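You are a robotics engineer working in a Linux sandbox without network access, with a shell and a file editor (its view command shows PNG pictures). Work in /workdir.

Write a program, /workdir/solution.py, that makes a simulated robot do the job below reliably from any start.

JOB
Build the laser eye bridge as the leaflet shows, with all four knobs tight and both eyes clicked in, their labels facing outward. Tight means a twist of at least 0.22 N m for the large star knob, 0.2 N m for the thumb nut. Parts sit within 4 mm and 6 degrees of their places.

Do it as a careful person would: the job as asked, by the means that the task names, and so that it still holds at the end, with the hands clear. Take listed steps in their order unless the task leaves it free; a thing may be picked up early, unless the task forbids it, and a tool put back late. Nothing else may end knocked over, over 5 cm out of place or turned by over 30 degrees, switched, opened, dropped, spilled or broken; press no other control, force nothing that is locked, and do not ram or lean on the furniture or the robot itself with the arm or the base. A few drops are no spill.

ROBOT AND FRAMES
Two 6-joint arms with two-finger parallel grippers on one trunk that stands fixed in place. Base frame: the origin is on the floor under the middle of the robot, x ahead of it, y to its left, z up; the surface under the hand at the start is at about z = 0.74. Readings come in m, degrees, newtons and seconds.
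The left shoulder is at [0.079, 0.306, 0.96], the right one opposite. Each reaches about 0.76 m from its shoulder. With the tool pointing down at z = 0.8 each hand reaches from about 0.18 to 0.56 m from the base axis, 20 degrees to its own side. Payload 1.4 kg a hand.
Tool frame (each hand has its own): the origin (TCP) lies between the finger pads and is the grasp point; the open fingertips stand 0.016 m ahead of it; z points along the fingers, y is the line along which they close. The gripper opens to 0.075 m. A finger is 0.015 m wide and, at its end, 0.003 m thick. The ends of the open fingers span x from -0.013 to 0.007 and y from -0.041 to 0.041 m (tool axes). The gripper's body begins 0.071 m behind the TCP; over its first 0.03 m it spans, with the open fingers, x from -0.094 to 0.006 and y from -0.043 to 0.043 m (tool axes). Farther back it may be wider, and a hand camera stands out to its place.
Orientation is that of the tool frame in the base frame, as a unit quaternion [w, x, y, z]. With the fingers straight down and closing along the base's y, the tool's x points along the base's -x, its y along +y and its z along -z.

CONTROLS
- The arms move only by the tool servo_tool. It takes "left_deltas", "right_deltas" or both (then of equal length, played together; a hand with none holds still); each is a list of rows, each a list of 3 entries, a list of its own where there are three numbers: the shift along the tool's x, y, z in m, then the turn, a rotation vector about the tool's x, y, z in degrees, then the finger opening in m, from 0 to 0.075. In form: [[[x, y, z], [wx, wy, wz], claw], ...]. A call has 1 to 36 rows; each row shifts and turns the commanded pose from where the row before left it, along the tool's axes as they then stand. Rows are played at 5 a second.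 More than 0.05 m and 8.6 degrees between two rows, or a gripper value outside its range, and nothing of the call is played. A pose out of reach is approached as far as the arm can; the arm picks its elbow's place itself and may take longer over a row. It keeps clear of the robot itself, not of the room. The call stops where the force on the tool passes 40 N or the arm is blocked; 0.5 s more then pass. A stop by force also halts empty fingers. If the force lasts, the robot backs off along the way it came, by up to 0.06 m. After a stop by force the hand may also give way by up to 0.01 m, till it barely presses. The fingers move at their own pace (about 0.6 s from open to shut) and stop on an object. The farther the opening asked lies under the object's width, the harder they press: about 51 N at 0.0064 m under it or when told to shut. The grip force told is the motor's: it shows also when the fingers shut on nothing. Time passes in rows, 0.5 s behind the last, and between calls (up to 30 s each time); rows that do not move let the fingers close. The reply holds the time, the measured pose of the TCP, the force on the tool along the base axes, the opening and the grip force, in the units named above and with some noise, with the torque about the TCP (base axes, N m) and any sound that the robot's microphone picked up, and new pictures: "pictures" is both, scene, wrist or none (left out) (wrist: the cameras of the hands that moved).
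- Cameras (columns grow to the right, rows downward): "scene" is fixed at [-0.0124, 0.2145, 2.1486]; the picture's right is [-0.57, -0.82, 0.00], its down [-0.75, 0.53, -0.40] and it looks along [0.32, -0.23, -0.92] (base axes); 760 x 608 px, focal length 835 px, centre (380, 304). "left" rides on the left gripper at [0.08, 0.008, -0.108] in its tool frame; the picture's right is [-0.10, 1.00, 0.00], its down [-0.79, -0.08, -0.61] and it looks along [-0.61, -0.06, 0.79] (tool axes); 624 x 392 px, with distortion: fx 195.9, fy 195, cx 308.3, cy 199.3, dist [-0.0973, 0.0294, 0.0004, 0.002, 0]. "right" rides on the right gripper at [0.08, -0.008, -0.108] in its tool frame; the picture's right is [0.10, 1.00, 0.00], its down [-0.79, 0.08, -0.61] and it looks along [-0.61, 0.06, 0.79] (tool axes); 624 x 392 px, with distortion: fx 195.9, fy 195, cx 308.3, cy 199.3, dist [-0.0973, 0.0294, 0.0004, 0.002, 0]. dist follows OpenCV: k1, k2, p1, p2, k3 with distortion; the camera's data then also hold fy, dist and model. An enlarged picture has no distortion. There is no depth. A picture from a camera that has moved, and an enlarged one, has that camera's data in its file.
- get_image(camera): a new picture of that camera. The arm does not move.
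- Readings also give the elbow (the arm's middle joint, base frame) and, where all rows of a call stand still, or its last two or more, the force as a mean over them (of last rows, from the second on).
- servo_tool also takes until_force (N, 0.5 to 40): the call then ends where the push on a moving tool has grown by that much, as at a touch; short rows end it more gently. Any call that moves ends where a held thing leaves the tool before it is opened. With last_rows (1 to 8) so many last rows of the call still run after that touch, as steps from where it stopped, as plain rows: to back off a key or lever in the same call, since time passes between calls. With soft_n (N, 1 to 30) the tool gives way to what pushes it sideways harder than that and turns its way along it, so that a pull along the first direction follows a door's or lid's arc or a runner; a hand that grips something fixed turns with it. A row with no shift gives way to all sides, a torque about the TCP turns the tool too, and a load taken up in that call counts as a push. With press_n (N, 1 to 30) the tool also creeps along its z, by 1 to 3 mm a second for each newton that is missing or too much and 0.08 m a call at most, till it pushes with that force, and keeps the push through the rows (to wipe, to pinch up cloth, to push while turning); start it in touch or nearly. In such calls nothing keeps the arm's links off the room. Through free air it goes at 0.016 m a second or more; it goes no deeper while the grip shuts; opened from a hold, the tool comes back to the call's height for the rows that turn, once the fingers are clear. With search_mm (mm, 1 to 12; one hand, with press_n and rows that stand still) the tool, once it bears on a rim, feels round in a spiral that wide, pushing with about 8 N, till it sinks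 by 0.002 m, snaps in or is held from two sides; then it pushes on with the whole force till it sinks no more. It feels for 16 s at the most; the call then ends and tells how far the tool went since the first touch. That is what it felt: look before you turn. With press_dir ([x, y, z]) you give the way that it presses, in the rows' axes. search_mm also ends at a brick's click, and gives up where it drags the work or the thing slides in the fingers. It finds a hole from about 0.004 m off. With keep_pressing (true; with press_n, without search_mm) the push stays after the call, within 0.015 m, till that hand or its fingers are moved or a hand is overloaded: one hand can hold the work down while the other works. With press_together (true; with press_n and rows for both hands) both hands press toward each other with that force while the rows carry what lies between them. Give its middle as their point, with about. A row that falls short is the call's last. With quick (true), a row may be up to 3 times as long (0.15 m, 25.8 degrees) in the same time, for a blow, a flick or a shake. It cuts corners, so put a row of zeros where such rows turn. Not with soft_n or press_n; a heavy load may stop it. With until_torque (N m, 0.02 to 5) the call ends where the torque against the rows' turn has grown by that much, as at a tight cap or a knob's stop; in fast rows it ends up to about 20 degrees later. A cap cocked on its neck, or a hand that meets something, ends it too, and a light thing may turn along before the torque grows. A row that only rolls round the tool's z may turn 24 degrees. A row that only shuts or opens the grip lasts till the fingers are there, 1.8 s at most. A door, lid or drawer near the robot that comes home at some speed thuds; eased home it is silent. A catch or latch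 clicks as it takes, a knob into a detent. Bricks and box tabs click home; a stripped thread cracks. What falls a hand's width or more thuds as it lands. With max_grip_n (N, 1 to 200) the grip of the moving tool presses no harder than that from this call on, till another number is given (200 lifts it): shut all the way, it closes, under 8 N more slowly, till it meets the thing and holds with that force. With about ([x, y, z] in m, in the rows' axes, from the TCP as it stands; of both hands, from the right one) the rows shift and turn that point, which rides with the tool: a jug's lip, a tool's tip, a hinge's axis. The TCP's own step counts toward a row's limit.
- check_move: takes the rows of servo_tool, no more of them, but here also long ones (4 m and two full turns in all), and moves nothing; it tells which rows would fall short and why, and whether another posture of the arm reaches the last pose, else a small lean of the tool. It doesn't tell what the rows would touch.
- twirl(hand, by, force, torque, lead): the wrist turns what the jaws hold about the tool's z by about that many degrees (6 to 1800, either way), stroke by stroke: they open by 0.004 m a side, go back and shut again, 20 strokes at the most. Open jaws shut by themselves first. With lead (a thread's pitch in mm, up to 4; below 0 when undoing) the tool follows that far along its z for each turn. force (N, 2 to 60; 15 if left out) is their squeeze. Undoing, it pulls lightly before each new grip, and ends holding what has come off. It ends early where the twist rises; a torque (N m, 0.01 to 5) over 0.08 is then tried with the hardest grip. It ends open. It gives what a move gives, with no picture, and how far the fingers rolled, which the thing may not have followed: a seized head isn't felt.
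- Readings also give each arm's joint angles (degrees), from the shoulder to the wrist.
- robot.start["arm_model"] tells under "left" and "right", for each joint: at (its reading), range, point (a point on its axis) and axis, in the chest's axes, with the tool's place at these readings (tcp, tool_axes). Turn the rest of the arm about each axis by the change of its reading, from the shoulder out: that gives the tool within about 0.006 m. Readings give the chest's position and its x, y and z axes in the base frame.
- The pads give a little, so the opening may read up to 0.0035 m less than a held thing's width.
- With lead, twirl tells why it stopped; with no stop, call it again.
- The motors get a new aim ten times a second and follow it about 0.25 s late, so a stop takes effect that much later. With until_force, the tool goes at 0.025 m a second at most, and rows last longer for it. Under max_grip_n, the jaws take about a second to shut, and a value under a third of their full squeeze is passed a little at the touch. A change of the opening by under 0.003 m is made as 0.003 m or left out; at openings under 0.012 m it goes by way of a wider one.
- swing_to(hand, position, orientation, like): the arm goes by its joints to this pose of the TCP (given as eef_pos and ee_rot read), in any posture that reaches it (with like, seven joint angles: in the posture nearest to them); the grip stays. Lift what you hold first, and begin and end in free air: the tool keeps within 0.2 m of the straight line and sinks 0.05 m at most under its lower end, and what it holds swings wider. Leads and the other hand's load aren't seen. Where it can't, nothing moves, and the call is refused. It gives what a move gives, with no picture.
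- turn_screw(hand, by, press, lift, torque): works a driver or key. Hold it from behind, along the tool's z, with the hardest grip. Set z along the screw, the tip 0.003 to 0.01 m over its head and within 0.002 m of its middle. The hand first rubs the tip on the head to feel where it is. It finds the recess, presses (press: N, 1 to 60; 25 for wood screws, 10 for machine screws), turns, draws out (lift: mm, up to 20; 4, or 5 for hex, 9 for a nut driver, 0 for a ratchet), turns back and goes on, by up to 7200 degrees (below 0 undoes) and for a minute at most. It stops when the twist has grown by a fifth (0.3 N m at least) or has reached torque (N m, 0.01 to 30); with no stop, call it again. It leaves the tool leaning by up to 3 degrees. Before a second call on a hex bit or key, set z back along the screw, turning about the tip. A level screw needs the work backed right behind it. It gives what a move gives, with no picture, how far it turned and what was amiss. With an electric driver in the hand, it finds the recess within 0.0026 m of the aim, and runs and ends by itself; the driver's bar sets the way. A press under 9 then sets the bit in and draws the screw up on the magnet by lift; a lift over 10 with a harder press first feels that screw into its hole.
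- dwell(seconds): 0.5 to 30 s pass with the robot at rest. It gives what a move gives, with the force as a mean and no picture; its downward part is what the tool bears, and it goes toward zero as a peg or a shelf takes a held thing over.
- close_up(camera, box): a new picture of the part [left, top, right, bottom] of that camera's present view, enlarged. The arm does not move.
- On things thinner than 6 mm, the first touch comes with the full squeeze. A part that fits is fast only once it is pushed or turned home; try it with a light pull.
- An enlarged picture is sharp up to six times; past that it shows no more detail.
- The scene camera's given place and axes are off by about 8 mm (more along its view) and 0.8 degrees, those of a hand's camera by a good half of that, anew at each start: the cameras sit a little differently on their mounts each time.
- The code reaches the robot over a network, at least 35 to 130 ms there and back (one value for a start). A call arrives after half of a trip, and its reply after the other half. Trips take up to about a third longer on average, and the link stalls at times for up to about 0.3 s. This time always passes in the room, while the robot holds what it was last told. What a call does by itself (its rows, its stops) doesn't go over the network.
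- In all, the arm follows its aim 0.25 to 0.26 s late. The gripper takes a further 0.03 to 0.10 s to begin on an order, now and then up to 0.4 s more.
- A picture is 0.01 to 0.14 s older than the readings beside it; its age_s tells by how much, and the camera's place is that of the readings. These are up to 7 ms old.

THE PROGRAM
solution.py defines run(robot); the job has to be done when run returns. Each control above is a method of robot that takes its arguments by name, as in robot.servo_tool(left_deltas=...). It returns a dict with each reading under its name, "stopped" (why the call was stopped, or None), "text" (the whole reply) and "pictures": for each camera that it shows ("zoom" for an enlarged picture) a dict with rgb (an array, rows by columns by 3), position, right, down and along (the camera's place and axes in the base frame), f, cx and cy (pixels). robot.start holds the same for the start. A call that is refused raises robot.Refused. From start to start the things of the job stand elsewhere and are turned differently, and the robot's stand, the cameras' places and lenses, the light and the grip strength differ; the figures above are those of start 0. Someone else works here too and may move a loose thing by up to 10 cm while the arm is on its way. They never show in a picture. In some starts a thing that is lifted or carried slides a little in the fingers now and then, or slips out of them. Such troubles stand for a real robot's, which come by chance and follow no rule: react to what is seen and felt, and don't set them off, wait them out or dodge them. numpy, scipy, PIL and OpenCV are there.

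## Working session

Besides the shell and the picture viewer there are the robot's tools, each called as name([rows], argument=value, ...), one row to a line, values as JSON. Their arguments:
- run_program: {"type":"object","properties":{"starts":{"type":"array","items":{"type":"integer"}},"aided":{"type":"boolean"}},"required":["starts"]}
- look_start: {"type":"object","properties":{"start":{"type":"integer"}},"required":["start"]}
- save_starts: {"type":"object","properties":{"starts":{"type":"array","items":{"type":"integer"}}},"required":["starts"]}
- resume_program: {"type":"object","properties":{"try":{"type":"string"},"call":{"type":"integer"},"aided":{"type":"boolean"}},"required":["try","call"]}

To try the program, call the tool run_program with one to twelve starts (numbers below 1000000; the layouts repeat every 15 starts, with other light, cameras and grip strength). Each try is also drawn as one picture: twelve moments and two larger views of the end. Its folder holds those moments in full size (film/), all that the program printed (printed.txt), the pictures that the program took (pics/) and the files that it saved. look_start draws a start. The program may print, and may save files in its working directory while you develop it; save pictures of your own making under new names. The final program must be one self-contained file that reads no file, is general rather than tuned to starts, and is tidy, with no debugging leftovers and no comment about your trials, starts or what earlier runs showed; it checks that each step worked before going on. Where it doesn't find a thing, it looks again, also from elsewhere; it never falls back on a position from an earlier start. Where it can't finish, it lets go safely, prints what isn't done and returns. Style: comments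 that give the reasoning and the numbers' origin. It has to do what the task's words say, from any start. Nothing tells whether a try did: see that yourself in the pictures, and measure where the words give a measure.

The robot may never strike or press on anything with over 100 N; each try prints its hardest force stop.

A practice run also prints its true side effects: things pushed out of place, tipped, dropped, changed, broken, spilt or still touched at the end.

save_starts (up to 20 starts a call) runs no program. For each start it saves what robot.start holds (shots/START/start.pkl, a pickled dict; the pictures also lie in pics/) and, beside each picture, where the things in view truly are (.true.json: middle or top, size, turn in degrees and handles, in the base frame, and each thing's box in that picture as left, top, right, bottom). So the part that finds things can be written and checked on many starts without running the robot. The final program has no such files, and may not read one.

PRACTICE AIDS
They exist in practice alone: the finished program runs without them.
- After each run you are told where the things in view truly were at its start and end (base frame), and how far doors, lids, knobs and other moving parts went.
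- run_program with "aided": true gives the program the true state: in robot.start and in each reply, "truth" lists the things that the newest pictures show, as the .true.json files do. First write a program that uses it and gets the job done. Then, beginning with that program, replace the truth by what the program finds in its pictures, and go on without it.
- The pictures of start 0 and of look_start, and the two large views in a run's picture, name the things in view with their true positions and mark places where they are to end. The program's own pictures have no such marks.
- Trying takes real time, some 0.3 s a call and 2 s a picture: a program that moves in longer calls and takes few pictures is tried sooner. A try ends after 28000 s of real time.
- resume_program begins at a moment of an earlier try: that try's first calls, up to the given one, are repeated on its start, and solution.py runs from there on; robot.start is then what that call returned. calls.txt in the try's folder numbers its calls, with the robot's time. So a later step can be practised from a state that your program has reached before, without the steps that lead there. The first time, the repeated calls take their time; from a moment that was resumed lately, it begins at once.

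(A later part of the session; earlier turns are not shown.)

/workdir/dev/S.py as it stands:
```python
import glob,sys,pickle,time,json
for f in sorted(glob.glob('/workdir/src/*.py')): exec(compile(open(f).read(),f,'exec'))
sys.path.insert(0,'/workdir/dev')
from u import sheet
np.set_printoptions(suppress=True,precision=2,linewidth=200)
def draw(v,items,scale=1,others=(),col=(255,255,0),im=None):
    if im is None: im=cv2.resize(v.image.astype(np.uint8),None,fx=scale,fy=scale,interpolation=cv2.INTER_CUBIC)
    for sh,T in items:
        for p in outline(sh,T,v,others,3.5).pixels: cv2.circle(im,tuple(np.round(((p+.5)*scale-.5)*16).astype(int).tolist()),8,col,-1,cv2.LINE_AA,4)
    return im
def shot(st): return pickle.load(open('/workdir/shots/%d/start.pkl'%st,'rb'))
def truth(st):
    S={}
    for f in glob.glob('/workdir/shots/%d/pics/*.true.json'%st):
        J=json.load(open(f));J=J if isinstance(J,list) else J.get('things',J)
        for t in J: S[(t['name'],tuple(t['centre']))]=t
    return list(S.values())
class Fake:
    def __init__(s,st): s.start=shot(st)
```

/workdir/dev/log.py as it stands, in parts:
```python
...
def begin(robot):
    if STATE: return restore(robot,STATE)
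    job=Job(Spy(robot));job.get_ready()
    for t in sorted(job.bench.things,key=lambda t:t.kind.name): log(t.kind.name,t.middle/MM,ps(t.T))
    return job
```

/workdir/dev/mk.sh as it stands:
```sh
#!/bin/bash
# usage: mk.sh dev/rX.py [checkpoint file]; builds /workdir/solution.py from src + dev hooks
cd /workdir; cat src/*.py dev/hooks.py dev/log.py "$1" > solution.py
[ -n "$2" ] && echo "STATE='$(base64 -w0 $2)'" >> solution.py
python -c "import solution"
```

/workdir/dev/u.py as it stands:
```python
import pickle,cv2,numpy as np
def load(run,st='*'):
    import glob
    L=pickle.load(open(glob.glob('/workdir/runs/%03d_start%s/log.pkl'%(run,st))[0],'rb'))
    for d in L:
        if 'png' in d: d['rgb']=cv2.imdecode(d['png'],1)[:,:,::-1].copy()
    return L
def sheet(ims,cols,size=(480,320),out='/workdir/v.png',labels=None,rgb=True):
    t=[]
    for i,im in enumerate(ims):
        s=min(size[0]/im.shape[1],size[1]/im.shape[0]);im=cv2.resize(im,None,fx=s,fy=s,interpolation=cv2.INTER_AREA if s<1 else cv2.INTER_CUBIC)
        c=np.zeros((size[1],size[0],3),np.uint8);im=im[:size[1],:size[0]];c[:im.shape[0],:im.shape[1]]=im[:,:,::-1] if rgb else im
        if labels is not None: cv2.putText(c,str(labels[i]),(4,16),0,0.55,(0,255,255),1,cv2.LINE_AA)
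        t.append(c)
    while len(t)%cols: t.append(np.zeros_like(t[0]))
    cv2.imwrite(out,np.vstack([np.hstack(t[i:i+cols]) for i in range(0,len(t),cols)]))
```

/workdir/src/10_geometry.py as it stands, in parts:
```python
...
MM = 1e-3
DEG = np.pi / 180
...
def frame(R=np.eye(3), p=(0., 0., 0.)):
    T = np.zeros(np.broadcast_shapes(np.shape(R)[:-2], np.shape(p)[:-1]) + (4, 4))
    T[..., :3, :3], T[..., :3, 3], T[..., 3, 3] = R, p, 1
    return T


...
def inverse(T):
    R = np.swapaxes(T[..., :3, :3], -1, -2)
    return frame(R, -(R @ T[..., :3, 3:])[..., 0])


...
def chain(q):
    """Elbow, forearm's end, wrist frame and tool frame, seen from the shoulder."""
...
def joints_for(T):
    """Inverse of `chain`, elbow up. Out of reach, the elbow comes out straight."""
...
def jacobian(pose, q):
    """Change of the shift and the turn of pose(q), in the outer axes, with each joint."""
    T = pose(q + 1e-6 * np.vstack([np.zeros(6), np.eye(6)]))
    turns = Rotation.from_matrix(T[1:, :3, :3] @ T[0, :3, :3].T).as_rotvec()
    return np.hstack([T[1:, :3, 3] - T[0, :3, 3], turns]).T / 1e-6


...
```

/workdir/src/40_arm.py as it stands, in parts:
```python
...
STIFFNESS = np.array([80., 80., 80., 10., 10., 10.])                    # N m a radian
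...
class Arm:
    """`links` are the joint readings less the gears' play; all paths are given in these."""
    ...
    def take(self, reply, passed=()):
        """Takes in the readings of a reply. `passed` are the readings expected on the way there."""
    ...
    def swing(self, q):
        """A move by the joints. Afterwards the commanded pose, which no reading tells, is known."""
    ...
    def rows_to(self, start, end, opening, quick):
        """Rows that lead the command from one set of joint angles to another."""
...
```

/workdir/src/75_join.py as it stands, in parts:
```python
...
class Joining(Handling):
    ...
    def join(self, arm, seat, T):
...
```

```bash
cd /workdir; cat > dev/t9.py <<'E'
exec(open('/workdir/dev/S.py').read())
D=pickle.load(open('/workdir/runs/012_start0/data.pkl','rb'))
pose=lambda q:chain(q)[3]
for i,d in enumerate(D):
    if i==0: continue
    p=D[i-1];J=jacobian(pose,d['q']);tau=-J.T@np.r_[d['F'],d['M']]
    if d['tag'] in('swing',) or (d['tag']=='rand' and i<48):
        f=lambda v:' '.join('%5.2f'%x for x in v/DEG)
        print(i,d['tag'][:2],d['rows'],'| dc',f((d['sent']-p['sent'])[1:5]),'| dq',f((d['q']-p['q'])[1:5]),'| L',f((d['sent']-d['q']-d['bear'])[1:5]),'| tau',f((tau/STIFFNESS-d['bear'])[1:5]))
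E
python dev/t9.py
```

```text
1 sw 0 | dc  1.50 -3.00  1.50  0.00 | dq  1.13 -1.43  0.56 -0.00 | L  1.10 -1.08  0.64 -0.43 | tau -0.74 -1.38 -9.56  0.73
2 sw 0 | dc -1.50  3.00 -1.50  0.00 | dq  0.37  1.19 -0.49 -0.04 | L -0.78  0.72 -0.41 -0.38 | tau  0.59  1.73 12.84 -2.37
3 sw 0 | dc -1.50  3.00 -1.50  0.00 | dq -0.75  2.83 -1.00  0.06 | L -1.53  0.89 -0.96 -0.43 | tau  0.50  1.87 13.81 -1.45
4 sw 0 | dc  1.50 -3.00  1.50  0.00 | dq -0.06 -1.60  0.62 -0.06 | L  0.03 -0.51 -0.04 -0.38 | tau -0.45 -0.67 -4.30  0.50
5 sw 0 | dc  0.00  0.00  1.00  0.00 | dq -0.02  0.09  0.90 -0.09 | L  0.04 -0.60  0.03 -0.28 | tau -1.09 -2.14 -14.54  1.01
6 sw 0 | dc  0.00  0.00  0.20  0.00 | dq  0.05 -0.50  0.18 -0.01 | L -0.00 -0.10  0.06 -0.28 | tau  0.49  0.55  3.03  0.45
7 sw 0 | dc  0.00  0.00  0.20  0.00 | dq  0.02  0.01  0.02  0.01 | L -0.02 -0.12  0.24 -0.29 | tau -0.34 -0.76 -5.27  0.19
8 sw 0 | dc  0.00  0.00 -1.40  0.00 | dq -0.06 -0.23 -0.40 -0.21 | L  0.04  0.11 -0.73 -0.09 | tau -1.14 -2.01 -13.67  0.84
16 ra 2 | dc -0.12  0.58  0.07 -0.32 | dq  0.08  1.02 -0.77 -0.21 | L -0.11 -0.32  0.04 -0.20 | tau -0.15 -0.47 -3.57 -0.20
17 ra 2 | dc  0.00 -1.72  0.00  0.00 | dq -0.17 -1.56  0.02  0.12 | L  0.07 -0.46  0.09 -0.33 | tau -0.60 -0.85 -5.28  0.15
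18 ra 4 | dc  0.00  0.00  0.00  0.00 | dq  0.01 -0.04  0.06 -0.31 | L  0.06 -0.42  0.03 -0.02 | tau -0.47 -0.53 -2.97 -0.47
19 ra 2 | dc  0.61  1.33  0.18 -0.07 | dq  0.16  0.88 -0.09  0.05 | L  0.50  0.02  0.26 -0.13 | tau  0.30  0.49  3.21 -0.15
20 ra 2 | dc  0.00 -1.33  0.00  1.20 | dq  0.02 -1.48  0.60  0.75 | L  0.48  0.18 -0.30  0.30 | tau -0.56 -1.27 -9.19  1.15
21 ra 4 | dc -0.49  1.72  0.00 -0.57 | dq  0.17  1.02  0.24 -0.32 | L -0.18  0.88 -0.60  0.05 | tau  0.64  0.82  4.92 -0.95
22 ra 2 | dc  0.30 -0.82  0.86  0.56 | dq  0.00  0.28  0.08  0.42 | L  0.11 -0.22  0.17  0.18 | tau  0.04 -0.21 -1.91 -0.07
23 ra 1 | dc  0.00  0.00  0.00  0.00 | dq  0.00  0.00  0.00  0.00 | L  0.11 -0.22  0.17  0.18 | tau  0.10 -0.16 -1.68  0.71
24 ra 2 | dc  0.00 -0.92  0.00  0.00 | dq -0.05 -0.30  0.09  0.27 | L  0.16 -0.84  0.09 -0.09 | tau -0.32 -0.63 -4.42  0.82
25 ra 1 | dc -0.15  0.62 -2.05 -1.63 | dq -0.02  0.00 -1.70 -1.37 | L  0.04 -0.22 -0.20 -0.34 | tau  0.58  1.02  6.63 -0.29
26 ra 1 | dc  0.00 -0.44  0.00  0.07 | dq -0.01 -0.22  0.02 -0.01 | L  0.05 -0.44 -0.20 -0.25 | tau -0.88 -1.22 -7.43  0.66
27 ra 2 | dc  0.00  2.25  1.45  0.00 | dq  0.18  2.42  0.91  0.02 | L -0.14 -0.64  0.19 -0.26 | tau  0.26  0.75  5.36 -1.28
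28 ra 2 | dc  0.09 -1.79 -1.23  0.14 | dq -0.10 -1.41 -1.02 -0.20 | L  0.06 -1.00  0.08  0.07 | tau -0.54 -0.78 -4.91  0.84
29 ra 2 | dc -0.25  0.00  0.00  1.32 | dq -0.05 -0.17 -0.10  0.97 | L -0.13 -0.83  0.19  0.40 | tau -0.72 -0.90 -5.19  0.91
30 ra 2 | dc  0.00  0.00  0.16  0.00 | dq -0.06 -0.42  0.51  0.21 | L -0.08 -0.41 -0.17  0.19 | tau -0.94 -1.09 -6.21 -0.26
31 ra 2 | dc -2.15  0.97  0.35 -1.01 | dq -1.02  0.52  0.08 -0.29 | L -1.20  0.05  0.13 -0.53 | tau -0.05  0.91  7.96 -0.84
32 ra 4 | dc  0.00  0.00  0.00  0.00 | dq -0.24  0.38  0.00 -0.00 | L -0.97 -0.34  0.12 -0.53 | tau -0.41 -0.14  0.23 -1.28
33 ra 4 | dc  0.00  0.00  0.00 -0.31 | dq -0.20  0.20 -0.08 -0.71 | L -0.77 -0.54  0.20 -0.11 | tau  0.01  0.98  8.28 -1.57
34 ra 4 | dc  0.41 -1.64  0.97  0.60 | dq -0.09 -1.41  0.78  0.34 | L -0.27 -0.76  0.42  0.13 | tau -0.79 -0.98 -5.66  1.42
35 ra 4 | dc  0.00  0.75  0.00  0.00 | dq  0.04  0.02  0.05 -0.05 | L -0.30 -0.03  0.37  0.18 | tau -0.39  0.10  2.25  0.02
36 ra 1 | dc  0.00  0.00  0.00  0.11 | dq -0.07  0.08  0.28  0.21 | L -0.23 -0.12  0.08  0.08 | tau -0.19  0.25  2.89 -0.26
37 ra 1 | dc  1.68 -1.39 -1.21  0.33 | dq  0.67 -1.13 -0.74  0.40 | L  0.78 -0.37 -0.35 -0.01 | tau -0.71 -1.81 -13.36  1.05
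38 ra 1 | dc  0.00  0.00  0.00 -1.01 | dq  0.10 -0.28  0.11 -0.51 | L  0.68 -0.09 -0.45 -0.50 | tau  0.35  0.21  0.53  0.51
39 ra 4 | dc -0.96  2.98  0.00  0.00 | dq  0.28  3.03 -0.76 -0.29 | L -0.57 -0.15  0.21 -0.19 | tau -0.18  0.42  4.07 -1.19
40 ra 4 | dc  0.99 -0.21 -0.19  1.09 | dq  0.03  0.09 -0.01  0.42 | L  0.40 -0.45  0.02  0.47 | tau -0.24 -0.76 -5.65  2.48
41 ra 1 | dc -0.71  0.00  0.00 -0.75 | dq -0.02 -0.20 -0.24 -0.15 | L -0.29 -0.25  0.28 -0.13 | tau  0.42  1.62 12.01 -1.67
42 ra 4 | dc  0.00  0.00  0.00  0.00 | dq  0.02  0.25 -0.20  0.03 | L -0.31 -0.50  0.48 -0.16 | tau  0.26  0.65  4.55 -0.20
43 ra 1 | dc  0.27 -3.60  0.73 -0.37 | dq -0.25 -3.87  1.11 -0.37 | L  0.22 -0.22  0.20 -0.17 | tau -1.46 -2.02 -12.63  1.55
44 ra 1 | dc  0.00  0.00 -1.08  0.00 | dq -0.02 -0.02 -1.02  0.07 | L  0.25 -0.20  0.18 -0.24 | tau  1.11  1.21  6.56 -0.21
45 ra 4 | dc  0.98  0.00  1.19  0.63 | dq  0.40 -0.10  1.22 -0.01 | L  0.83 -0.11  0.10  0.40 | tau  0.44  0.26  0.63  0.11
46 ra 2 | dc  0.42  2.80 -0.75 -0.16 | dq  0.83  2.20 -0.52  0.20 | L  0.41  0.48 -0.22  0.04 | tau  0.46  0.07 -0.97  0.73
47 ra 1 | dc -1.43  0.00  0.00  0.00 | dq -0.20 -0.38  0.94  0.08 | L -0.82  0.87 -1.17 -0.04 | tau -0.17  0.59  5.55 -2.01
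61 sw 0 | dc -25.82 38.18  5.29 -0.71 | dq -26.20 38.29  4.18 -1.01 | L  0.48 -0.41  0.32  0.21 | tau -0.22 -0.91 -5.55  0.49
62 sw 0 | dc  1.50 -3.00  1.50  0.00 | dq  1.25 -2.79  1.24  0.00 | L  0.74 -0.61  0.60  0.21 | tau -0.69 -1.54 -8.44  1.10
63 sw 0 | dc -1.50  3.00 -1.50  0.00 | dq -0.07  2.07 -0.64 -0.00 | L -0.71  0.30 -0.33  0.21 | tau  0.47  1.41  8.05 -1.90
64 sw 0 | dc -1.50  3.00 -1.50  0.00 | dq -1.11  2.72 -1.17  0.02 | L -1.11  0.58 -0.69  0.19 | tau  0.48  2.01 11.83 -0.81
65 sw 0 | dc  1.50 -3.00  1.50  0.00 | dq  0.13 -1.90  0.67 -0.01 | L  0.27 -0.52  0.20  0.20 | tau -0.57 -1.05 -5.39  0.71
66 sw 0 | dc  0.00  0.00  1.00  0.00 | dq -0.01  0.01  0.32  0.19 | L  0.28 -0.53  0.86  0.00 | tau  0.66  0.45  1.06 -0.80
67 sw 0 | dc  0.00  0.00  0.20  0.00 | dq -0.02  0.01  0.19 -0.00 | L  0.30 -0.54  0.86  0.00 | tau -0.22 -0.27 -1.07 -0.31
68 sw 0 | dc  0.00  0.00  0.20  0.00 | dq -0.01 -0.26  1.08  0.02 | L  0.31 -0.29 -0.06 -0.02 | tau  0.32  0.77  4.09 -0.17
69 sw 0 | dc  0.00  0.00 -1.40  0.00 | dq -0.01  0.01 -1.39 -0.06 | L  0.32 -0.29 -0.01  0.03 | tau -0.03  0.56  3.72 -0.03
```

```bash
cd /workdir; cat > dev/t10.py <<'E'
exec(open('/workdir/dev/S.py').read())
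D=pickle.load(open('/workdir/runs/012_start0/data.pkl','rb'))
pose=lambda q:chain(q)[3]
segs=[D[15:61],D[76:]]
Js=[jacobian(pose,s[0]['sent']) for s in segs]
def sim(seed,lam,w,tp,tr,N,extra,band,bs=1,show=False):
    errs=[]
    for seg,J in zip(segs,Js):
        W=np.diag([1,1,1,w,w,w]);A=W@J;G=A.T@np.linalg.inv(A@A.T+lam**2*np.eye(6))@W
        aim=seg[0]['sent'].copy()
        for p,d in zip(seg,seg[1:]):
            q=p['q'].copy();bear=d['bear']*bs
            for t in [(p['sent']+d['sent'])/2]+[d['sent']]*(2*d['rows']-1+extra):
                a=(aim if seed==0 else q).copy()
                for it in range(N):
                    e=J@(t-a)
                    if e[:3]@e[:3]<tp*tp and e[3:]@e[3:]<tr*tr: break
                    a+=G@e
                aim=a
                tq=np.clip(q,aim-bear-band,aim-bear+band);q=q+.6*(tq-q)
            errs.append((d['q']-tq)/DEG)
    return np.array(errs)
band=np.array([.22,.7,.4,.25,.25,.25])*DEG
e=sim(0,1e-4,1,1e-6,1e-6,3,0,band);print('exact',np.sqrt((e[:45]**2).mean(0)),np.sqrt((e[45:]**2).mean(0)))
rng=np.random.default_rng(int(sys.argv[1]));res=[];t0=time.time()
while time.time()-t0<100:
    p=(rng.integers(2),rng.choice([.003,.01,.02,.03,.05,.1]),rng.choice([.1,.2,.3,.5,1]),rng.choice([.1,.5,1,1.5,2,3,4])*MM,rng.choice([.002,.005,.01,.015,.02,.03]),rng.choice([1,3,10,40]),rng.choice([0,5]))
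    e=sim(*p,band);res.append((np.sqrt((e**2).mean()),p,np.sqrt((e**2).mean(0))))
res.sort(key=lambda r:r[0]);print(len(res))
for r in res[:8]+[r for r in res if r[1][0]!=res[0][1][0]][:3]: print('%.3f'%r[0],[float(x) for x in r[1]],r[2])
E
python dev/t10.py 1 > /tmp/a.txt & python dev/t10.py 2; wait; cat /tmp/a.txt
```

```text
exact [0.08 0.14 0.41 0.28 0.15 0.1 ] [0.09 0.2  0.25 0.16 0.13 0.13]
11039
0.199 [0.0, 0.003, 0.2, 0.001, 0.01, 40.0, 0.0] [0.09 0.17 0.34 0.23 0.14 0.12]
0.199 [0.0, 0.003, 0.2, 0.001, 0.01, 1.0, 0.0] [0.09 0.17 0.34 0.23 0.14 0.12]
0.199 [0.0, 0.003, 0.2, 0.001, 0.01, 3.0, 5.0] [0.09 0.17 0.34 0.23 0.14 0.12]
0.199 [0.0, 0.003, 0.2, 0.001, 0.01, 40.0, 5.0] [0.09 0.17 0.34 0.23 0.14 0.12]
0.199 [0.0, 0.003, 0.2, 0.001, 0.01, 3.0, 0.0] [0.09 0.17 0.34 0.23 0.14 0.12]
0.199 [0.0, 0.003, 0.2, 0.001, 0.01, 10.0, 5.0] [0.09 0.17 0.34 0.23 0.14 0.12]
0.199 [0.0, 0.003, 0.3, 0.001, 0.01, 40.0, 0.0] [0.09 0.17 0.34 0.23 0.14 0.12]
0.199 [0.0, 0.003, 0.3, 0.001, 0.01, 10.0, 0.0] [0.09 0.17 0.34 0.23 0.14 0.12]
0.199 [1.0, 0.003, 1.0, 0.0005, 0.02, 3.0, 5.0] [0.09 0.17 0.34 0.23 0.14 0.12]
0.199 [1.0, 0.003, 1.0, 0.003, 0.02, 1.0, 5.0] [0.09 0.17 0.34 0.23 0.14 0.12]
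0.199 [1.0, 0.003, 1.0, 0.001, 0.005, 40.0, 5.0] [0.09 0.17 0.34 0.23 0.14 0.12]
exact [0.08 0.14 0.41 0.28 0.15 0.1 ] [0.09 0.2  0.25 0.16 0.13 0.13]
11400
0.199 [0.0, 0.003, 0.2, 0.001, 0.01, 40.0, 5.0] [0.09 0.17 0.34 0.23 0.14 0.12]
0.199 [0.0, 0.003, 0.2, 0.001, 0.01, 10.0, 5.0] [0.09 0.17 0.34 0.23 0.14 0.12]
0.199 [0.0, 0.003, 0.2, 0.001, 0.01, 40.0, 5.0] [0.09 0.17 0.34 0.23 0.14 0.12]
0.199 [0.0, 0.003, 0.2, 0.001, 0.01, 40.0, 0.0] [0.09 0.17 0.34 0.23 0.14 0.12]
0.199 [0.0, 0.003, 0.2, 0.001, 0.01, 10.0, 0.0] [0.09 0.17 0.34 0.23 0.14 0.12]
0.199 [0.0, 0.003, 0.2, 0.0015, 0.01, 40.0, 5.0] [0.09 0.17 0.34 0.23 0.14 0.12]
0.199 [0.0, 0.003, 0.2, 0.0015, 0.01, 3.0, 0.0] [0.09 0.17 0.34 0.23 0.14 0.12]
0.199 [0.0, 0.003, 0.2, 0.0015, 0.01, 10.0, 0.0] [0.09 0.17 0.34 0.23 0.14 0.12]
0.199 [1.0, 0.003, 1.0, 0.003, 0.02, 1.0, 5.0] [0.09 0.17 0.34 0.23 0.14 0.12]
0.199 [1.0, 0.003, 1.0, 0.004, 0.01, 10.0, 5.0] [0.09 0.17 0.34 0.23 0.14 0.12]
0.199 [1.0, 0.003, 1.0, 0.001, 0.03, 1.0, 5.0] [0.09 0.17 0.34 0.23 0.14 0.12]
```

```bash
cd /workdir; cat > dev/t11.py <<'E'
exec(open('/workdir/dev/S.py').read())
D=pickle.load(open('/workdir/runs/012_start0/data.pkl','rb'))
S=frame(p=Arm(Fake(0),'left').shoulder)
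band=np.array([.22,.7,.4,.25,.25,.25])*DEG
def sim(f):
    errs=[]
    for p,d in zip(D,D[1:]):
        aim=joints_for(inverse(S)@f(S@chain(d['sent'])[3]))-d['bear']
        errs.append((d['q']-np.clip(p['q'],aim-band,aim+band))/DEG)
    e=np.array(errs);return np.sqrt((e[:60]**2).mean(0)),np.sqrt((e[61:]**2).mean(0)),e
def rq(T,a,b): return frame(Rotation.from_quat(np.round(Rotation.from_matrix(T[:3,:3]).as_quat(),b)).as_matrix(),np.round(T[:3,3],a))
for a in (3,6):
    for b in (2,3,6): print(a,b,sim(lambda T:rq(T,a,b))[:2])
e=sim(lambda T:T)[2]
print(np.corrcoef(e[:60].T))
X=np.array([np.r_[(d['sent']-p['sent'])/DEG,(p['sent']-p['q']-p['bear'])/DEG,1] for p,d in zip(D,D[1:])])
for sl in (slice(0,60),slice(61,None)):
    for j in (1,2,3,4):
        c=np.linalg.lstsq(X[sl],e[sl,j],rcond=None)[0];print(j+1,c,'%.2f'%np.std(e[sl,j]-X[sl]@c))
E
python dev/t11.py; grep -n "" runs/012_start0/calls.txt | sed -n 1,3p; ls runs/012_start0
```

```text
3 2 (array([0.1 , 0.19, 0.7 , 0.72, 0.34, 0.28]), array([0.11, 0.23, 0.34, 0.47, 0.3 , 0.21]))
3 3 (array([0.07, 0.18, 0.38, 0.36, 0.14, 0.1 ]), array([0.09, 0.18, 0.23, 0.2 , 0.12, 0.11]))
3 6 (array([0.07, 0.18, 0.39, 0.34, 0.14, 0.09]), array([0.09, 0.18, 0.24, 0.2 , 0.11, 0.11]))
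6 2 (array([0.1 , 0.19, 0.72, 0.74, 0.34, 0.28]), array([0.11, 0.23, 0.36, 0.48, 0.3 , 0.21]))
6 3 (array([0.07, 0.18, 0.37, 0.35, 0.14, 0.1 ]), array([0.09, 0.18, 0.22, 0.2 , 0.12, 0.12]))
6 6 (array([0.07, 0.18, 0.38, 0.33, 0.14, 0.09]), array([0.09, 0.18, 0.23, 0.2 , 0.11, 0.11]))
[[ 1.    0.01 -0.25  0.24  0.1   0.36]
 [ 0.01  1.   -0.15  0.17  0.19 -0.1 ]
 [-0.25 -0.15  1.   -0.61  0.18 -0.09]
 [ 0.24  0.17 -0.61  1.   -0.04  0.01]
 [ 0.1   0.19  0.18 -0.04  1.    0.2 ]
 [ 0.36 -0.1  -0.09  0.01  0.2   1.  ]]
2 [-0.03 -0.08  0.1  -0.02  0.   -0.04  0.12 -0.12  0.08  0.06 -0.06  0.05  0.04] 0.08
3 [ 0.05  0.02  0.04  0.22 -0.01 -0.   -0.15 -0.08 -0.17 -0.11 -0.09 -0.04  0.05] 0.32
4 [ 0.25 -0.09 -0.03 -0.07  0.09  0.09  0.44  0.02  0.04 -0.23  0.06  0.16  0.08] 0.27
5 [ 0.08 -0.01 -0.01  0.01 -0.04 -0.    0.08  0.02  0.04  0.04  0.03 -0.04  0.04] 0.13
2 [-0.03 -0.14  0.    0.02  0.03 -0.01 -0.12 -0.15  0.04 -0.02  0.09  0.12  0.06] 0.11
3 [-0.14  0.06  0.01  0.07 -0.12  0.09 -0.64 -0.01  0.15  0.06 -0.04  0.05  0.12] 0.16
4 [ 0.1  -0.05  0.   -0.06  0.03  0.05  0.27 -0.07 -0.05 -0.05 -0.03  0.   -0.05] 0.18
5 [-0.04  0.02  0.    0.03 -0.06 -0.04  0.01  0.01  0.02  0.01  0.13  0.03  0.02] 0.10
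1:1 1.2 s swing_to
2:2 2.6 s swing_to
3:3 2.6 s get_image
calls.txt
data.pkl
film
film.png
pics
printed.txt
solution.py
```

```bash
cd /workdir; cat > dev/t11.py <<'E'
exec(open('/workdir/dev/S.py').read())
D=pickle.load(open('/workdir/runs/012_start0/data.pkl','rb'))
pose=lambda q:chain(q)[3]
for sl in (slice(0,61),slice(61,None)):
    W=np.array([np.r_[d['F'],d['M']] for d in D[sl]]);L=np.array([(d['sent']-d['q'])*STIFFNESS for d in D[sl]]);J=jacobian(pose,D[sl][5]['q'])
    print('W mean',W.mean(0),'sd',W.std(0));X=np.c_[L,np.ones(len(L))]
    c=np.linalg.lstsq(X,W,rcond=None)[0];print(c.T,(W-X@c).std(0));print('full inverse\n',-np.linalg.inv(J.T))
E
python dev/t11.py
```

```text
W mean [-0.29  0.33 -2.46  0.    0.02 -0.01] sd [4.38 5.18 1.22 0.05 0.04 0.03]
[[ -5.31  -2.5    3.64  16.69 -20.38   7.61   6.86]
 [  4.35   3.08  -4.54 -19.94  24.94  -7.04  -8.22]
 [ -1.3    0.34   1.37   4.15  -6.98   4.12   1.32]
 [ -0.05  -0.01   0.02  -0.15   0.04  -0.32  -0.05]
 [ -0.02   0.    -0.    -0.3   -0.29   0.39  -0.13]
 [ -0.    -0.01   0.01   0.05   0.35   0.15   0.04]] [2.95 3.51 0.92 0.04 0.03 0.03]
full inverse
 [[ -1.36  -4.99   9.49  -4.39  -1.19  -0.66]
 [ -1.13   6.06 -11.57   5.61  -0.99  -0.55]
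 [  0.    -0.17   4.28  -4.12   0.     0.  ]
 [  0.13  -0.92   2.24  -2.01   0.42  -0.51]
 [ -0.16  -0.82   2.13  -2.06  -0.51   0.61]
 [  0.22  -0.2    0.41  -0.31   1.07   0.59]]
W mean [-0.21  0.16 -2.39 -0.01 -0.01  0.  ] sd [3.44 2.32 0.97 0.03 0.05 0.03]
[[-1.55 -2.49  2.05 -3.3  10.48 -0.25 -1.2 ]
 [-0.92  1.61 -1.54 -1.73 -3.3   0.4  -0.34]
 [-0.37  0.38  1.29  1.32  3.1   0.95 -0.06]
 [-0.02  0.01  0.   -0.17  0.31 -0.18 -0.03]
 [-0.02 -0.   -0.01 -0.49  0.13  0.14 -0.15]
 [-0.    0.   -0.01  0.01  0.21  0.22  0.01]] [1.94 1.32 0.74 0.02 0.04 0.03]
full inverse
 [[-1.06 -3.48  5.57 -1.96 -0.75 -0.77]
 [-1.85  2.05 -3.35  1.53 -1.3  -1.33]
 [ 0.    0.82  2.73 -3.55  0.    0.  ]
 [ 0.27 -0.35  0.74 -0.82  0.81 -0.42]
 [-0.16 -0.6   1.5  -1.81 -0.46  0.24]
 [ 0.18 -0.12  0.22 -0.25  0.83  0.85]]
```

```bash
cd /workdir; cat > dev/r6.py <<'E'
def run(robot):
    job=begin(robot);b=job.bench;arm=b.arms[1];R=robot;D=[]
    def rows(qs):
        rr=[]
        for q in qs: rr+=arm.rows_to(arm.sent,q,arm.opening,False);arm.sent=q.copy()
        arm.take(R.servo_tool(right_deltas=rr))
    A=np.array([-20,50,40,35,0,0])*DEG
    for d in ([0,.02,-.02,-.15,0,0],[0,-.02,.02,.15,0,0],[0,.1,-.2,.1,0,0],[0,-.1,.2,-.1,0,0],[0,.08,-.02,.02,0,0],[0,0,0,0,.15,0]):
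        d=np.array(d)*DEG;arm.swing(A-np.sign(d)*4*DEG);rows(np.linspace(arm.sent,A,5)[1:]);q0=arm.q.copy();out=[]
        for k in range(22):
            rows([arm.sent+d]);out.append((arm.q-arm.sent)/DEG)
        D.append((d,out));print(d/DEG)
        for j in np.flatnonzero(d if d[4]==0 else [1,0,0,0,1,1]): print('  J%d'%(j+1),' '.join('%5.2f'%o[j] for o in out))
    pickle.dump(D,open('data.pkl','wb'))
E
dev/mk.sh dev/r6.py runs/010_start0/ck0111.bin
```

```text
(no output)
```

resume_program(try="010_start0", call=111)

```text
start 0: the program ran to its end; ended at 297 s after 144 calls; force stops 0; side effects: bridge post is still touched; picture: runs/013_start0/film.png
truly, at the start (base frame, m): cross bar middle [0.665, -0.28, 0.754], turned -100.0 degrees; bridge post middle [0.63, 0.22, 0.823], turned -90.0 degrees; height spacer middle [0.45, 0.337, 0.749], turned -55.0 degrees; sensor hanger middle [0.31, -0.345, 0.769], turned -74.0 degrees; bridge post middle [0.63, 0.16, 0.823], turned -90.0 degrees; height spacer middle [0.31, 0.256, 0.749], turned -21.0 degrees; sensor hanger middle [0.319, -0.466, 0.769], turned -38.0 degrees; reflector strip middle [0.45, -0.437, 0.748], turned -104.0 degrees; large star knob middle [0.672, 0.023, 0.753], turned 63.0 degrees; thumb nut middle [0.553, 0.244, 0.753], turned -95.0 degrees; laser eye middle [0.558, -0.557, 0.748], turned -10.0 degrees; large star knob middle [0.461, 0.251, 0.753], turned 108.0 degrees; thumb nut middle [0.309, 0.096, 0.753], turned -121.0 degrees; laser eye middle [0.414, -0.272, 0.748], turned -101.0 degrees
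truly, at the end (base frame, m): cross bar middle [0.665, -0.28, 0.754], turned -100.0 degrees; bridge post middle [0.622, 0.221, 0.849], turned -91.0 degrees; sensor hanger middle [0.31, -0.345, 0.769], turned -74.0 degrees; bridge post middle [0.63, 0.16, 0.823], turned -90.0 degrees; height spacer middle [0.31, 0.256, 0.749], turned -21.0 degrees; sensor hanger middle [0.319, -0.466, 0.769], turned -38.0 degrees; reflector strip middle [0.482, -0.1, 0.756], turned 90.0 degrees; large star knob middle [0.672, 0.023, 0.753], turned 63.0 degrees; thumb nut middle [0.553, 0.244, 0.753], turned -95.0 degrees; laser eye middle [0.558, -0.557, 0.748], turned -10.0 degrees; large star knob middle [0.461, 0.251, 0.753], turned 108.0 degrees; thumb nut middle [0.309, 0.096, 0.753], turned -121.0 degrees; laser eye middle [0.414, -0.272, 0.748], turned -101.0 degrees; leaflet middle [0.827, -0.016, 0.873], turned -94.0 degrees
 J3 -0.27 -0.40 -1.24  0.46  0.40 -0.65 -0.64  0.75  0.59 -0.10 -0.08  0.50  0.38  0.39  0.11  0.63  0.67  0.19 -0.41 -0.49 -0.88 -0.86
  J4  0.58  0.78  0.87 -0.21 -0.03  0.73  0.88 -0.59 -0.33  0.12  0.27 -0.43 -0.13  0.02  0.27 -0.58 -0.43  0.13  0.65  0.69  1.05  1.21
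[ 0.   -0.02  0.02  0.15  0.    0.  ]
  J2  0.92  0.80  0.87  0.57  0.66  0.21  0.40  0.46  0.40  0.34  0.50  0.52  0.43  0.47  0.49  0.33  0.34  0.35  0.27  0.50  0.42  0.39
  J3 -0.23  0.01 -0.08  0.47  0.36  1.27  0.75  0.26  0.39  0.59 -0.43 -0.46  0.05 -0.07 -0.09  0.80  0.73  0.71  0.89 -0.49 -0.32  0.17
  J4  0.04 -0.23 -0.27 -0.56 -0.59 -1.00 -0.54 -0.19 -0.44 -0.66  0.45  0.30 -0.22  0.11 -0.03 -0.49 -0.57 -0.72 -0.96  0.41  0.15 -0.22
[ 0.   0.1 -0.2  0.1  0.   0. ]
  J2 -0.74 -0.76 -0.87 -0.97 -1.07 -0.68 -0.79 -0.89 -0.99 -0.95 -1.05 -0.73 -0.82 -0.69 -0.79 -0.89 -0.99 -0.82 -0.67 -0.71 -0.81 -0.91
  J3  0.41  0.53  0.73  0.93  1.13  0.33  0.52  0.72  0.92  0.88  1.08  0.30  0.50  0.30  0.50  0.70  0.90  0.70  0.18  0.36  0.56  0.76
  J4 -0.26 -0.38 -0.47 -0.57 -0.67 -0.28 -0.39 -0.49 -0.59 -0.68 -0.78 -0.27 -0.39 -0.30 -0.40 -0.50 -0.60 -0.58 -0.23 -0.34 -0.44 -0.54
[ 0.  -0.1  0.2 -0.1  0.   0. ]
  J2  0.98  1.08  1.18  1.09  1.28  1.38  1.48  1.58  0.99  1.09  0.87  0.98  1.08  1.03  1.13  1.23  1.33  1.43  1.26  1.26  1.36  1.46
  J3 -0.52 -0.72 -0.92 -0.62 -0.90 -1.10 -1.30 -1.50 -0.23 -0.51 -0.10 -0.29 -0.49 -0.18 -0.38 -0.58 -0.78 -0.98 -0.70 -0.69 -0.89 -1.09
  J4  0.50  0.60  0.70  0.58  0.71  0.81  0.91  1.01  0.46  0.59  0.33  0.43  0.53  0.31  0.41  0.51  0.61  0.71  0.62  0.63  0.73  0.83
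[ 0.    0.08 -0.02  0.02  0.    0.  ]
  J2 -0.62 -0.72 -0.85 -0.95 -1.09 -1.19 -0.77 -0.92 -0.94 -0.90 -0.96 -1.09 -1.15 -1.24 -0.51 -0.26 -0.44 -0.52 -0.70 -0.78 -0.86 -0.74
  J3  0.20  0.25  0.38  0.46  0.93  1.61  0.53  0.68  0.89  0.79  0.83  1.14  1.15  1.17 -0.10 -0.48 -0.34 -0.25  0.07  0.52  0.54  0.64
  J4 -0.13 -0.16 -0.24 -0.30 -0.57 -1.03 -0.34 -0.43 -0.56 -0.50 -0.52 -0.72 -0.77 -0.78  0.31  0.36  0.25  0.21 -0.01 -0.27 -0.29 -0.35
[0.   0.   0.   0.   0.15 0.  ]
  J1  0.05  0.03  0.05  0.02  0.06  0.07  0.09  0.14  0.02  0.06  0.08  0.08  0.05  0.08  0.07  0.08  0.08  0.09  0.09  0.08  0.08  0.06
  J5 -0.46 -0.61 -0.53 -0.51 -0.46 -0.39 -0.37 -0.41 -0.57 -0.44 -0.34 -0.29 -0.46 -0.40 -0.33 -0.48 -0.45 -0.50 -0.45 -0.39 -0.37 -0.30
  J6 -0.11 -0.11 -0.11 -0.10 -0.07 -0.12 -0.08 -0.09 -0.08 -0.09 -0.07 -0.11 -0.11 -0.09 -0.09 -0.09 -0.07 -0.09 -0.07 -0.07 -0.09 -0.10
```

```bash
cd /workdir; cat > dev/t12.py <<'E'
exec(open('/workdir/dev/S.py').read())
D=pickle.load(open('/workdir/runs/013_start0/data.pkl','rb'))
A=np.array([-20,50,40,35,0,0])*DEG;S=frame(p=Arm(Fake(0),'right').shoulder)
for k in (0,5):
    d,o=D[k];o=np.array(o)
    for j in range(6): print('J%d'%(j+1),' '.join('%5.2f'%v for v in o[:,j]))
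    print()
band=np.array([.15,.6,.3,.22,.3,.25])*DEG
rng=np.random.default_rng(0)
for d,o in D:
    sent=A+np.arange(1,23)[:,None]*d;q=sent+np.array(o)*DEG;T=S@chain(sent)[3]
    def sc(T2):
        aim=joints_for(inverse(S)@T2);e=(q[1:]-np.clip(q[:-1],aim[1:]-band,aim[1:]+band))/DEG;return np.sqrt((e[:,1:4]**2).mean())
    out=['%.2f'%sc(T)]
    for s in (1*MM,2*MM):
        for qd in (3,6):
            R=Rotation.from_quat(np.round(Rotation.from_matrix(T[:,:3,:3]).as_quat(),qd)).as_matrix()
            r=min((sc(frame(R,np.round((T[:,:3,3]+ph)/s)*s-ph*k)),tuple((ph/MM).round(1)),k) for ph in rng.uniform(-.5,.5,(300,3))*s for k in (0,1));out.append('%.2f %s'%(r[0],np.array(r[1])))
    print(out)
E
python dev/t12.py
```

```text
J1  0.24  0.35  0.19  0.23  0.21  0.20  0.20  0.10  0.13  0.11  0.11  0.24  0.17  0.17  0.19  0.09  0.12  0.08  0.12  0.17  0.17  0.14
J2 -0.23 -0.17  0.12 -0.09 -0.05  0.09  0.06 -0.20 -0.09 -0.02 -0.04 -0.28 -0.16 -0.19 -0.12 -0.23 -0.21 -0.15  0.05 -0.08  0.06  0.03
J3 -0.27 -0.40 -1.24  0.46  0.40 -0.65 -0.64  0.75  0.59 -0.10 -0.08  0.50  0.38  0.39  0.11  0.63  0.67  0.19 -0.41 -0.49 -0.88 -0.86
J4  0.58  0.78  0.87 -0.21 -0.03  0.73  0.88 -0.59 -0.33  0.12  0.27 -0.43 -0.13  0.02  0.27 -0.58 -0.43  0.13  0.65  0.69  1.05  1.21
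J5  0.10  0.13 -0.05  0.17  0.10  0.12  0.12 -0.17 -0.10 -0.11 -0.11  0.16  0.10  0.10  0.13 -0.16 -0.08 -0.15 -0.10  0.11  0.12  0.10
J6 -0.14 -0.12 -0.20 -0.08 -0.09 -0.09 -0.09 -0.11 -0.10 -0.09 -0.09 -0.08 -0.10 -0.10 -0.11 -0.11 -0.07 -0.08 -0.11 -0.12 -0.12 -0.13

J1  0.05  0.03  0.05  0.02  0.06  0.07  0.09  0.14  0.02  0.06  0.08  0.08  0.05  0.08  0.07  0.08  0.08  0.09  0.09  0.08  0.08  0.06
J2  0.94  0.95  0.55  0.37  0.44  0.51  0.40  0.40  0.44  0.42  0.45  0.45  0.43  0.43  0.42  0.42  0.42  0.44  0.50  0.49  0.49  0.61
J3 -0.59 -0.59  0.51  1.09  1.00  0.88  1.01  1.01  0.97  0.99  1.01  1.01  1.02  1.02  1.01  1.01  1.01  1.01  0.92  0.92  0.92  0.29
J4  0.40  0.39 -0.37 -0.70 -0.62 -0.52 -0.60 -0.60 -0.61 -0.62 -0.62 -0.63 -0.61 -0.59 -0.61 -0.60 -0.62 -0.62 -0.56 -0.57 -0.58 -0.21
J5 -0.46 -0.61 -0.53 -0.51 -0.46 -0.39 -0.37 -0.41 -0.57 -0.44 -0.34 -0.29 -0.46 -0.40 -0.33 -0.48 -0.45 -0.50 -0.45 -0.39 -0.37 -0.30
J6 -0.11 -0.11 -0.11 -0.10 -0.07 -0.12 -0.08 -0.09 -0.08 -0.09 -0.07 -0.11 -0.11 -0.09 -0.09 -0.09 -0.07 -0.09 -0.07 -0.07 -0.09 -0.10

['0.44', '0.42 [0.3 0.3 0.2]', '0.40 [ 0.3 -0.   0.2]', '0.42 [-0.1 -0.9 -0.9]', '0.40 [ 0.3 -0.9 -0.6]']
['0.37', '0.37 [ 0.4  0.4 -0. ]', '0.34 [-0.5  0.   0.3]', '0.37 [-0.5  0.6  0.6]', '0.32 [-0.9  1.  -0.5]']
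['0.34', '0.22 [-0.4  0.4 -0.1]', '0.23 [-0.4  0.4 -0.4]', '0.21 [-0.3  0.2 -0.3]', '0.26 [-0.4  0.1 -0.3]']
['0.55', '0.32 [ 0.5 -0.4  0.4]', '0.31 [0.5 0.2 0.4]', '0.29 [ 0.9 -0.7 -0.1]', '0.30 [ 0.6 -0.8 -0. ]']
['0.42', '0.25 [-0.5  0.2 -0.1]', '0.23 [-0.5  0.2 -0.2]', '0.26 [-0.   0.8 -0.5]', '0.24 [-0.   0.6 -0.5]']
['0.45', '0.22 [-0.5 -0.4 -0.4]', '0.20 [-0.4 -0.2 -0.4]', '0.29 [ 0.3  0.2 -1. ]', '0.29 [-0.2 -0.6 -0.8]']
```

```bash
cd /workdir && ls && wc -l src/*.py dev/*.py
```

```text
dev
leaf.png
pics
runs
shots
solution.py
src
start0
v.png
v0.png
v1.png
v2.png
   175 src/10_geometry.py
   305 src/20_vision.py
   288 src/30_things.py
   261 src/40_arm.py
    53 src/45_blobs.py
   142 src/50_bench.py
   148 src/55_survey.py
   130 src/57_calibrate.py
   208 src/60_plan.py
    92 src/70_hand.py
    94 src/75_join.py
    47 src/90_job.py
    59 dev/L.py
    19 dev/S.py
    29 dev/exp0.py
    68 dev/exp1.py
    41 dev/exp2.py
    55 dev/hooks.py
    41 dev/kin.py
    43 dev/log.py
    34 dev/m1.py
    24 dev/m10.py
    11 dev/m11.py
    12 dev/m12.py
    21 dev/m13.py
    14 dev/m14.py
    22 dev/m2.py
    46 dev/m3.py
    49 dev/m4.py
    16 dev/m5.py
    34 dev/m6.py
    51 dev/m7.py
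    23 dev/m8.py
    47 dev/m9.py
    21 dev/r1.py
    36 dev/r2.py
    16 dev/r3.py
     6 dev/r4.py
    16 dev/r5.py
    14 dev/r6.py
     7 dev/t1.py
    30 dev/t10.py
     7 dev/t11.py
    19 dev/t12.py
    16 dev/t2.py
    21 dev/t3.py
    11 dev/t4.py
     9 dev/t5.py
     3 dev/t6.py
    30 dev/t7.py
    10 dev/t8.py
     9 dev/t9.py
    16 dev/u.py
   165 dev/vis.py
    30 dev/world.py
    44 dev/xlib.py
  3238 total
```

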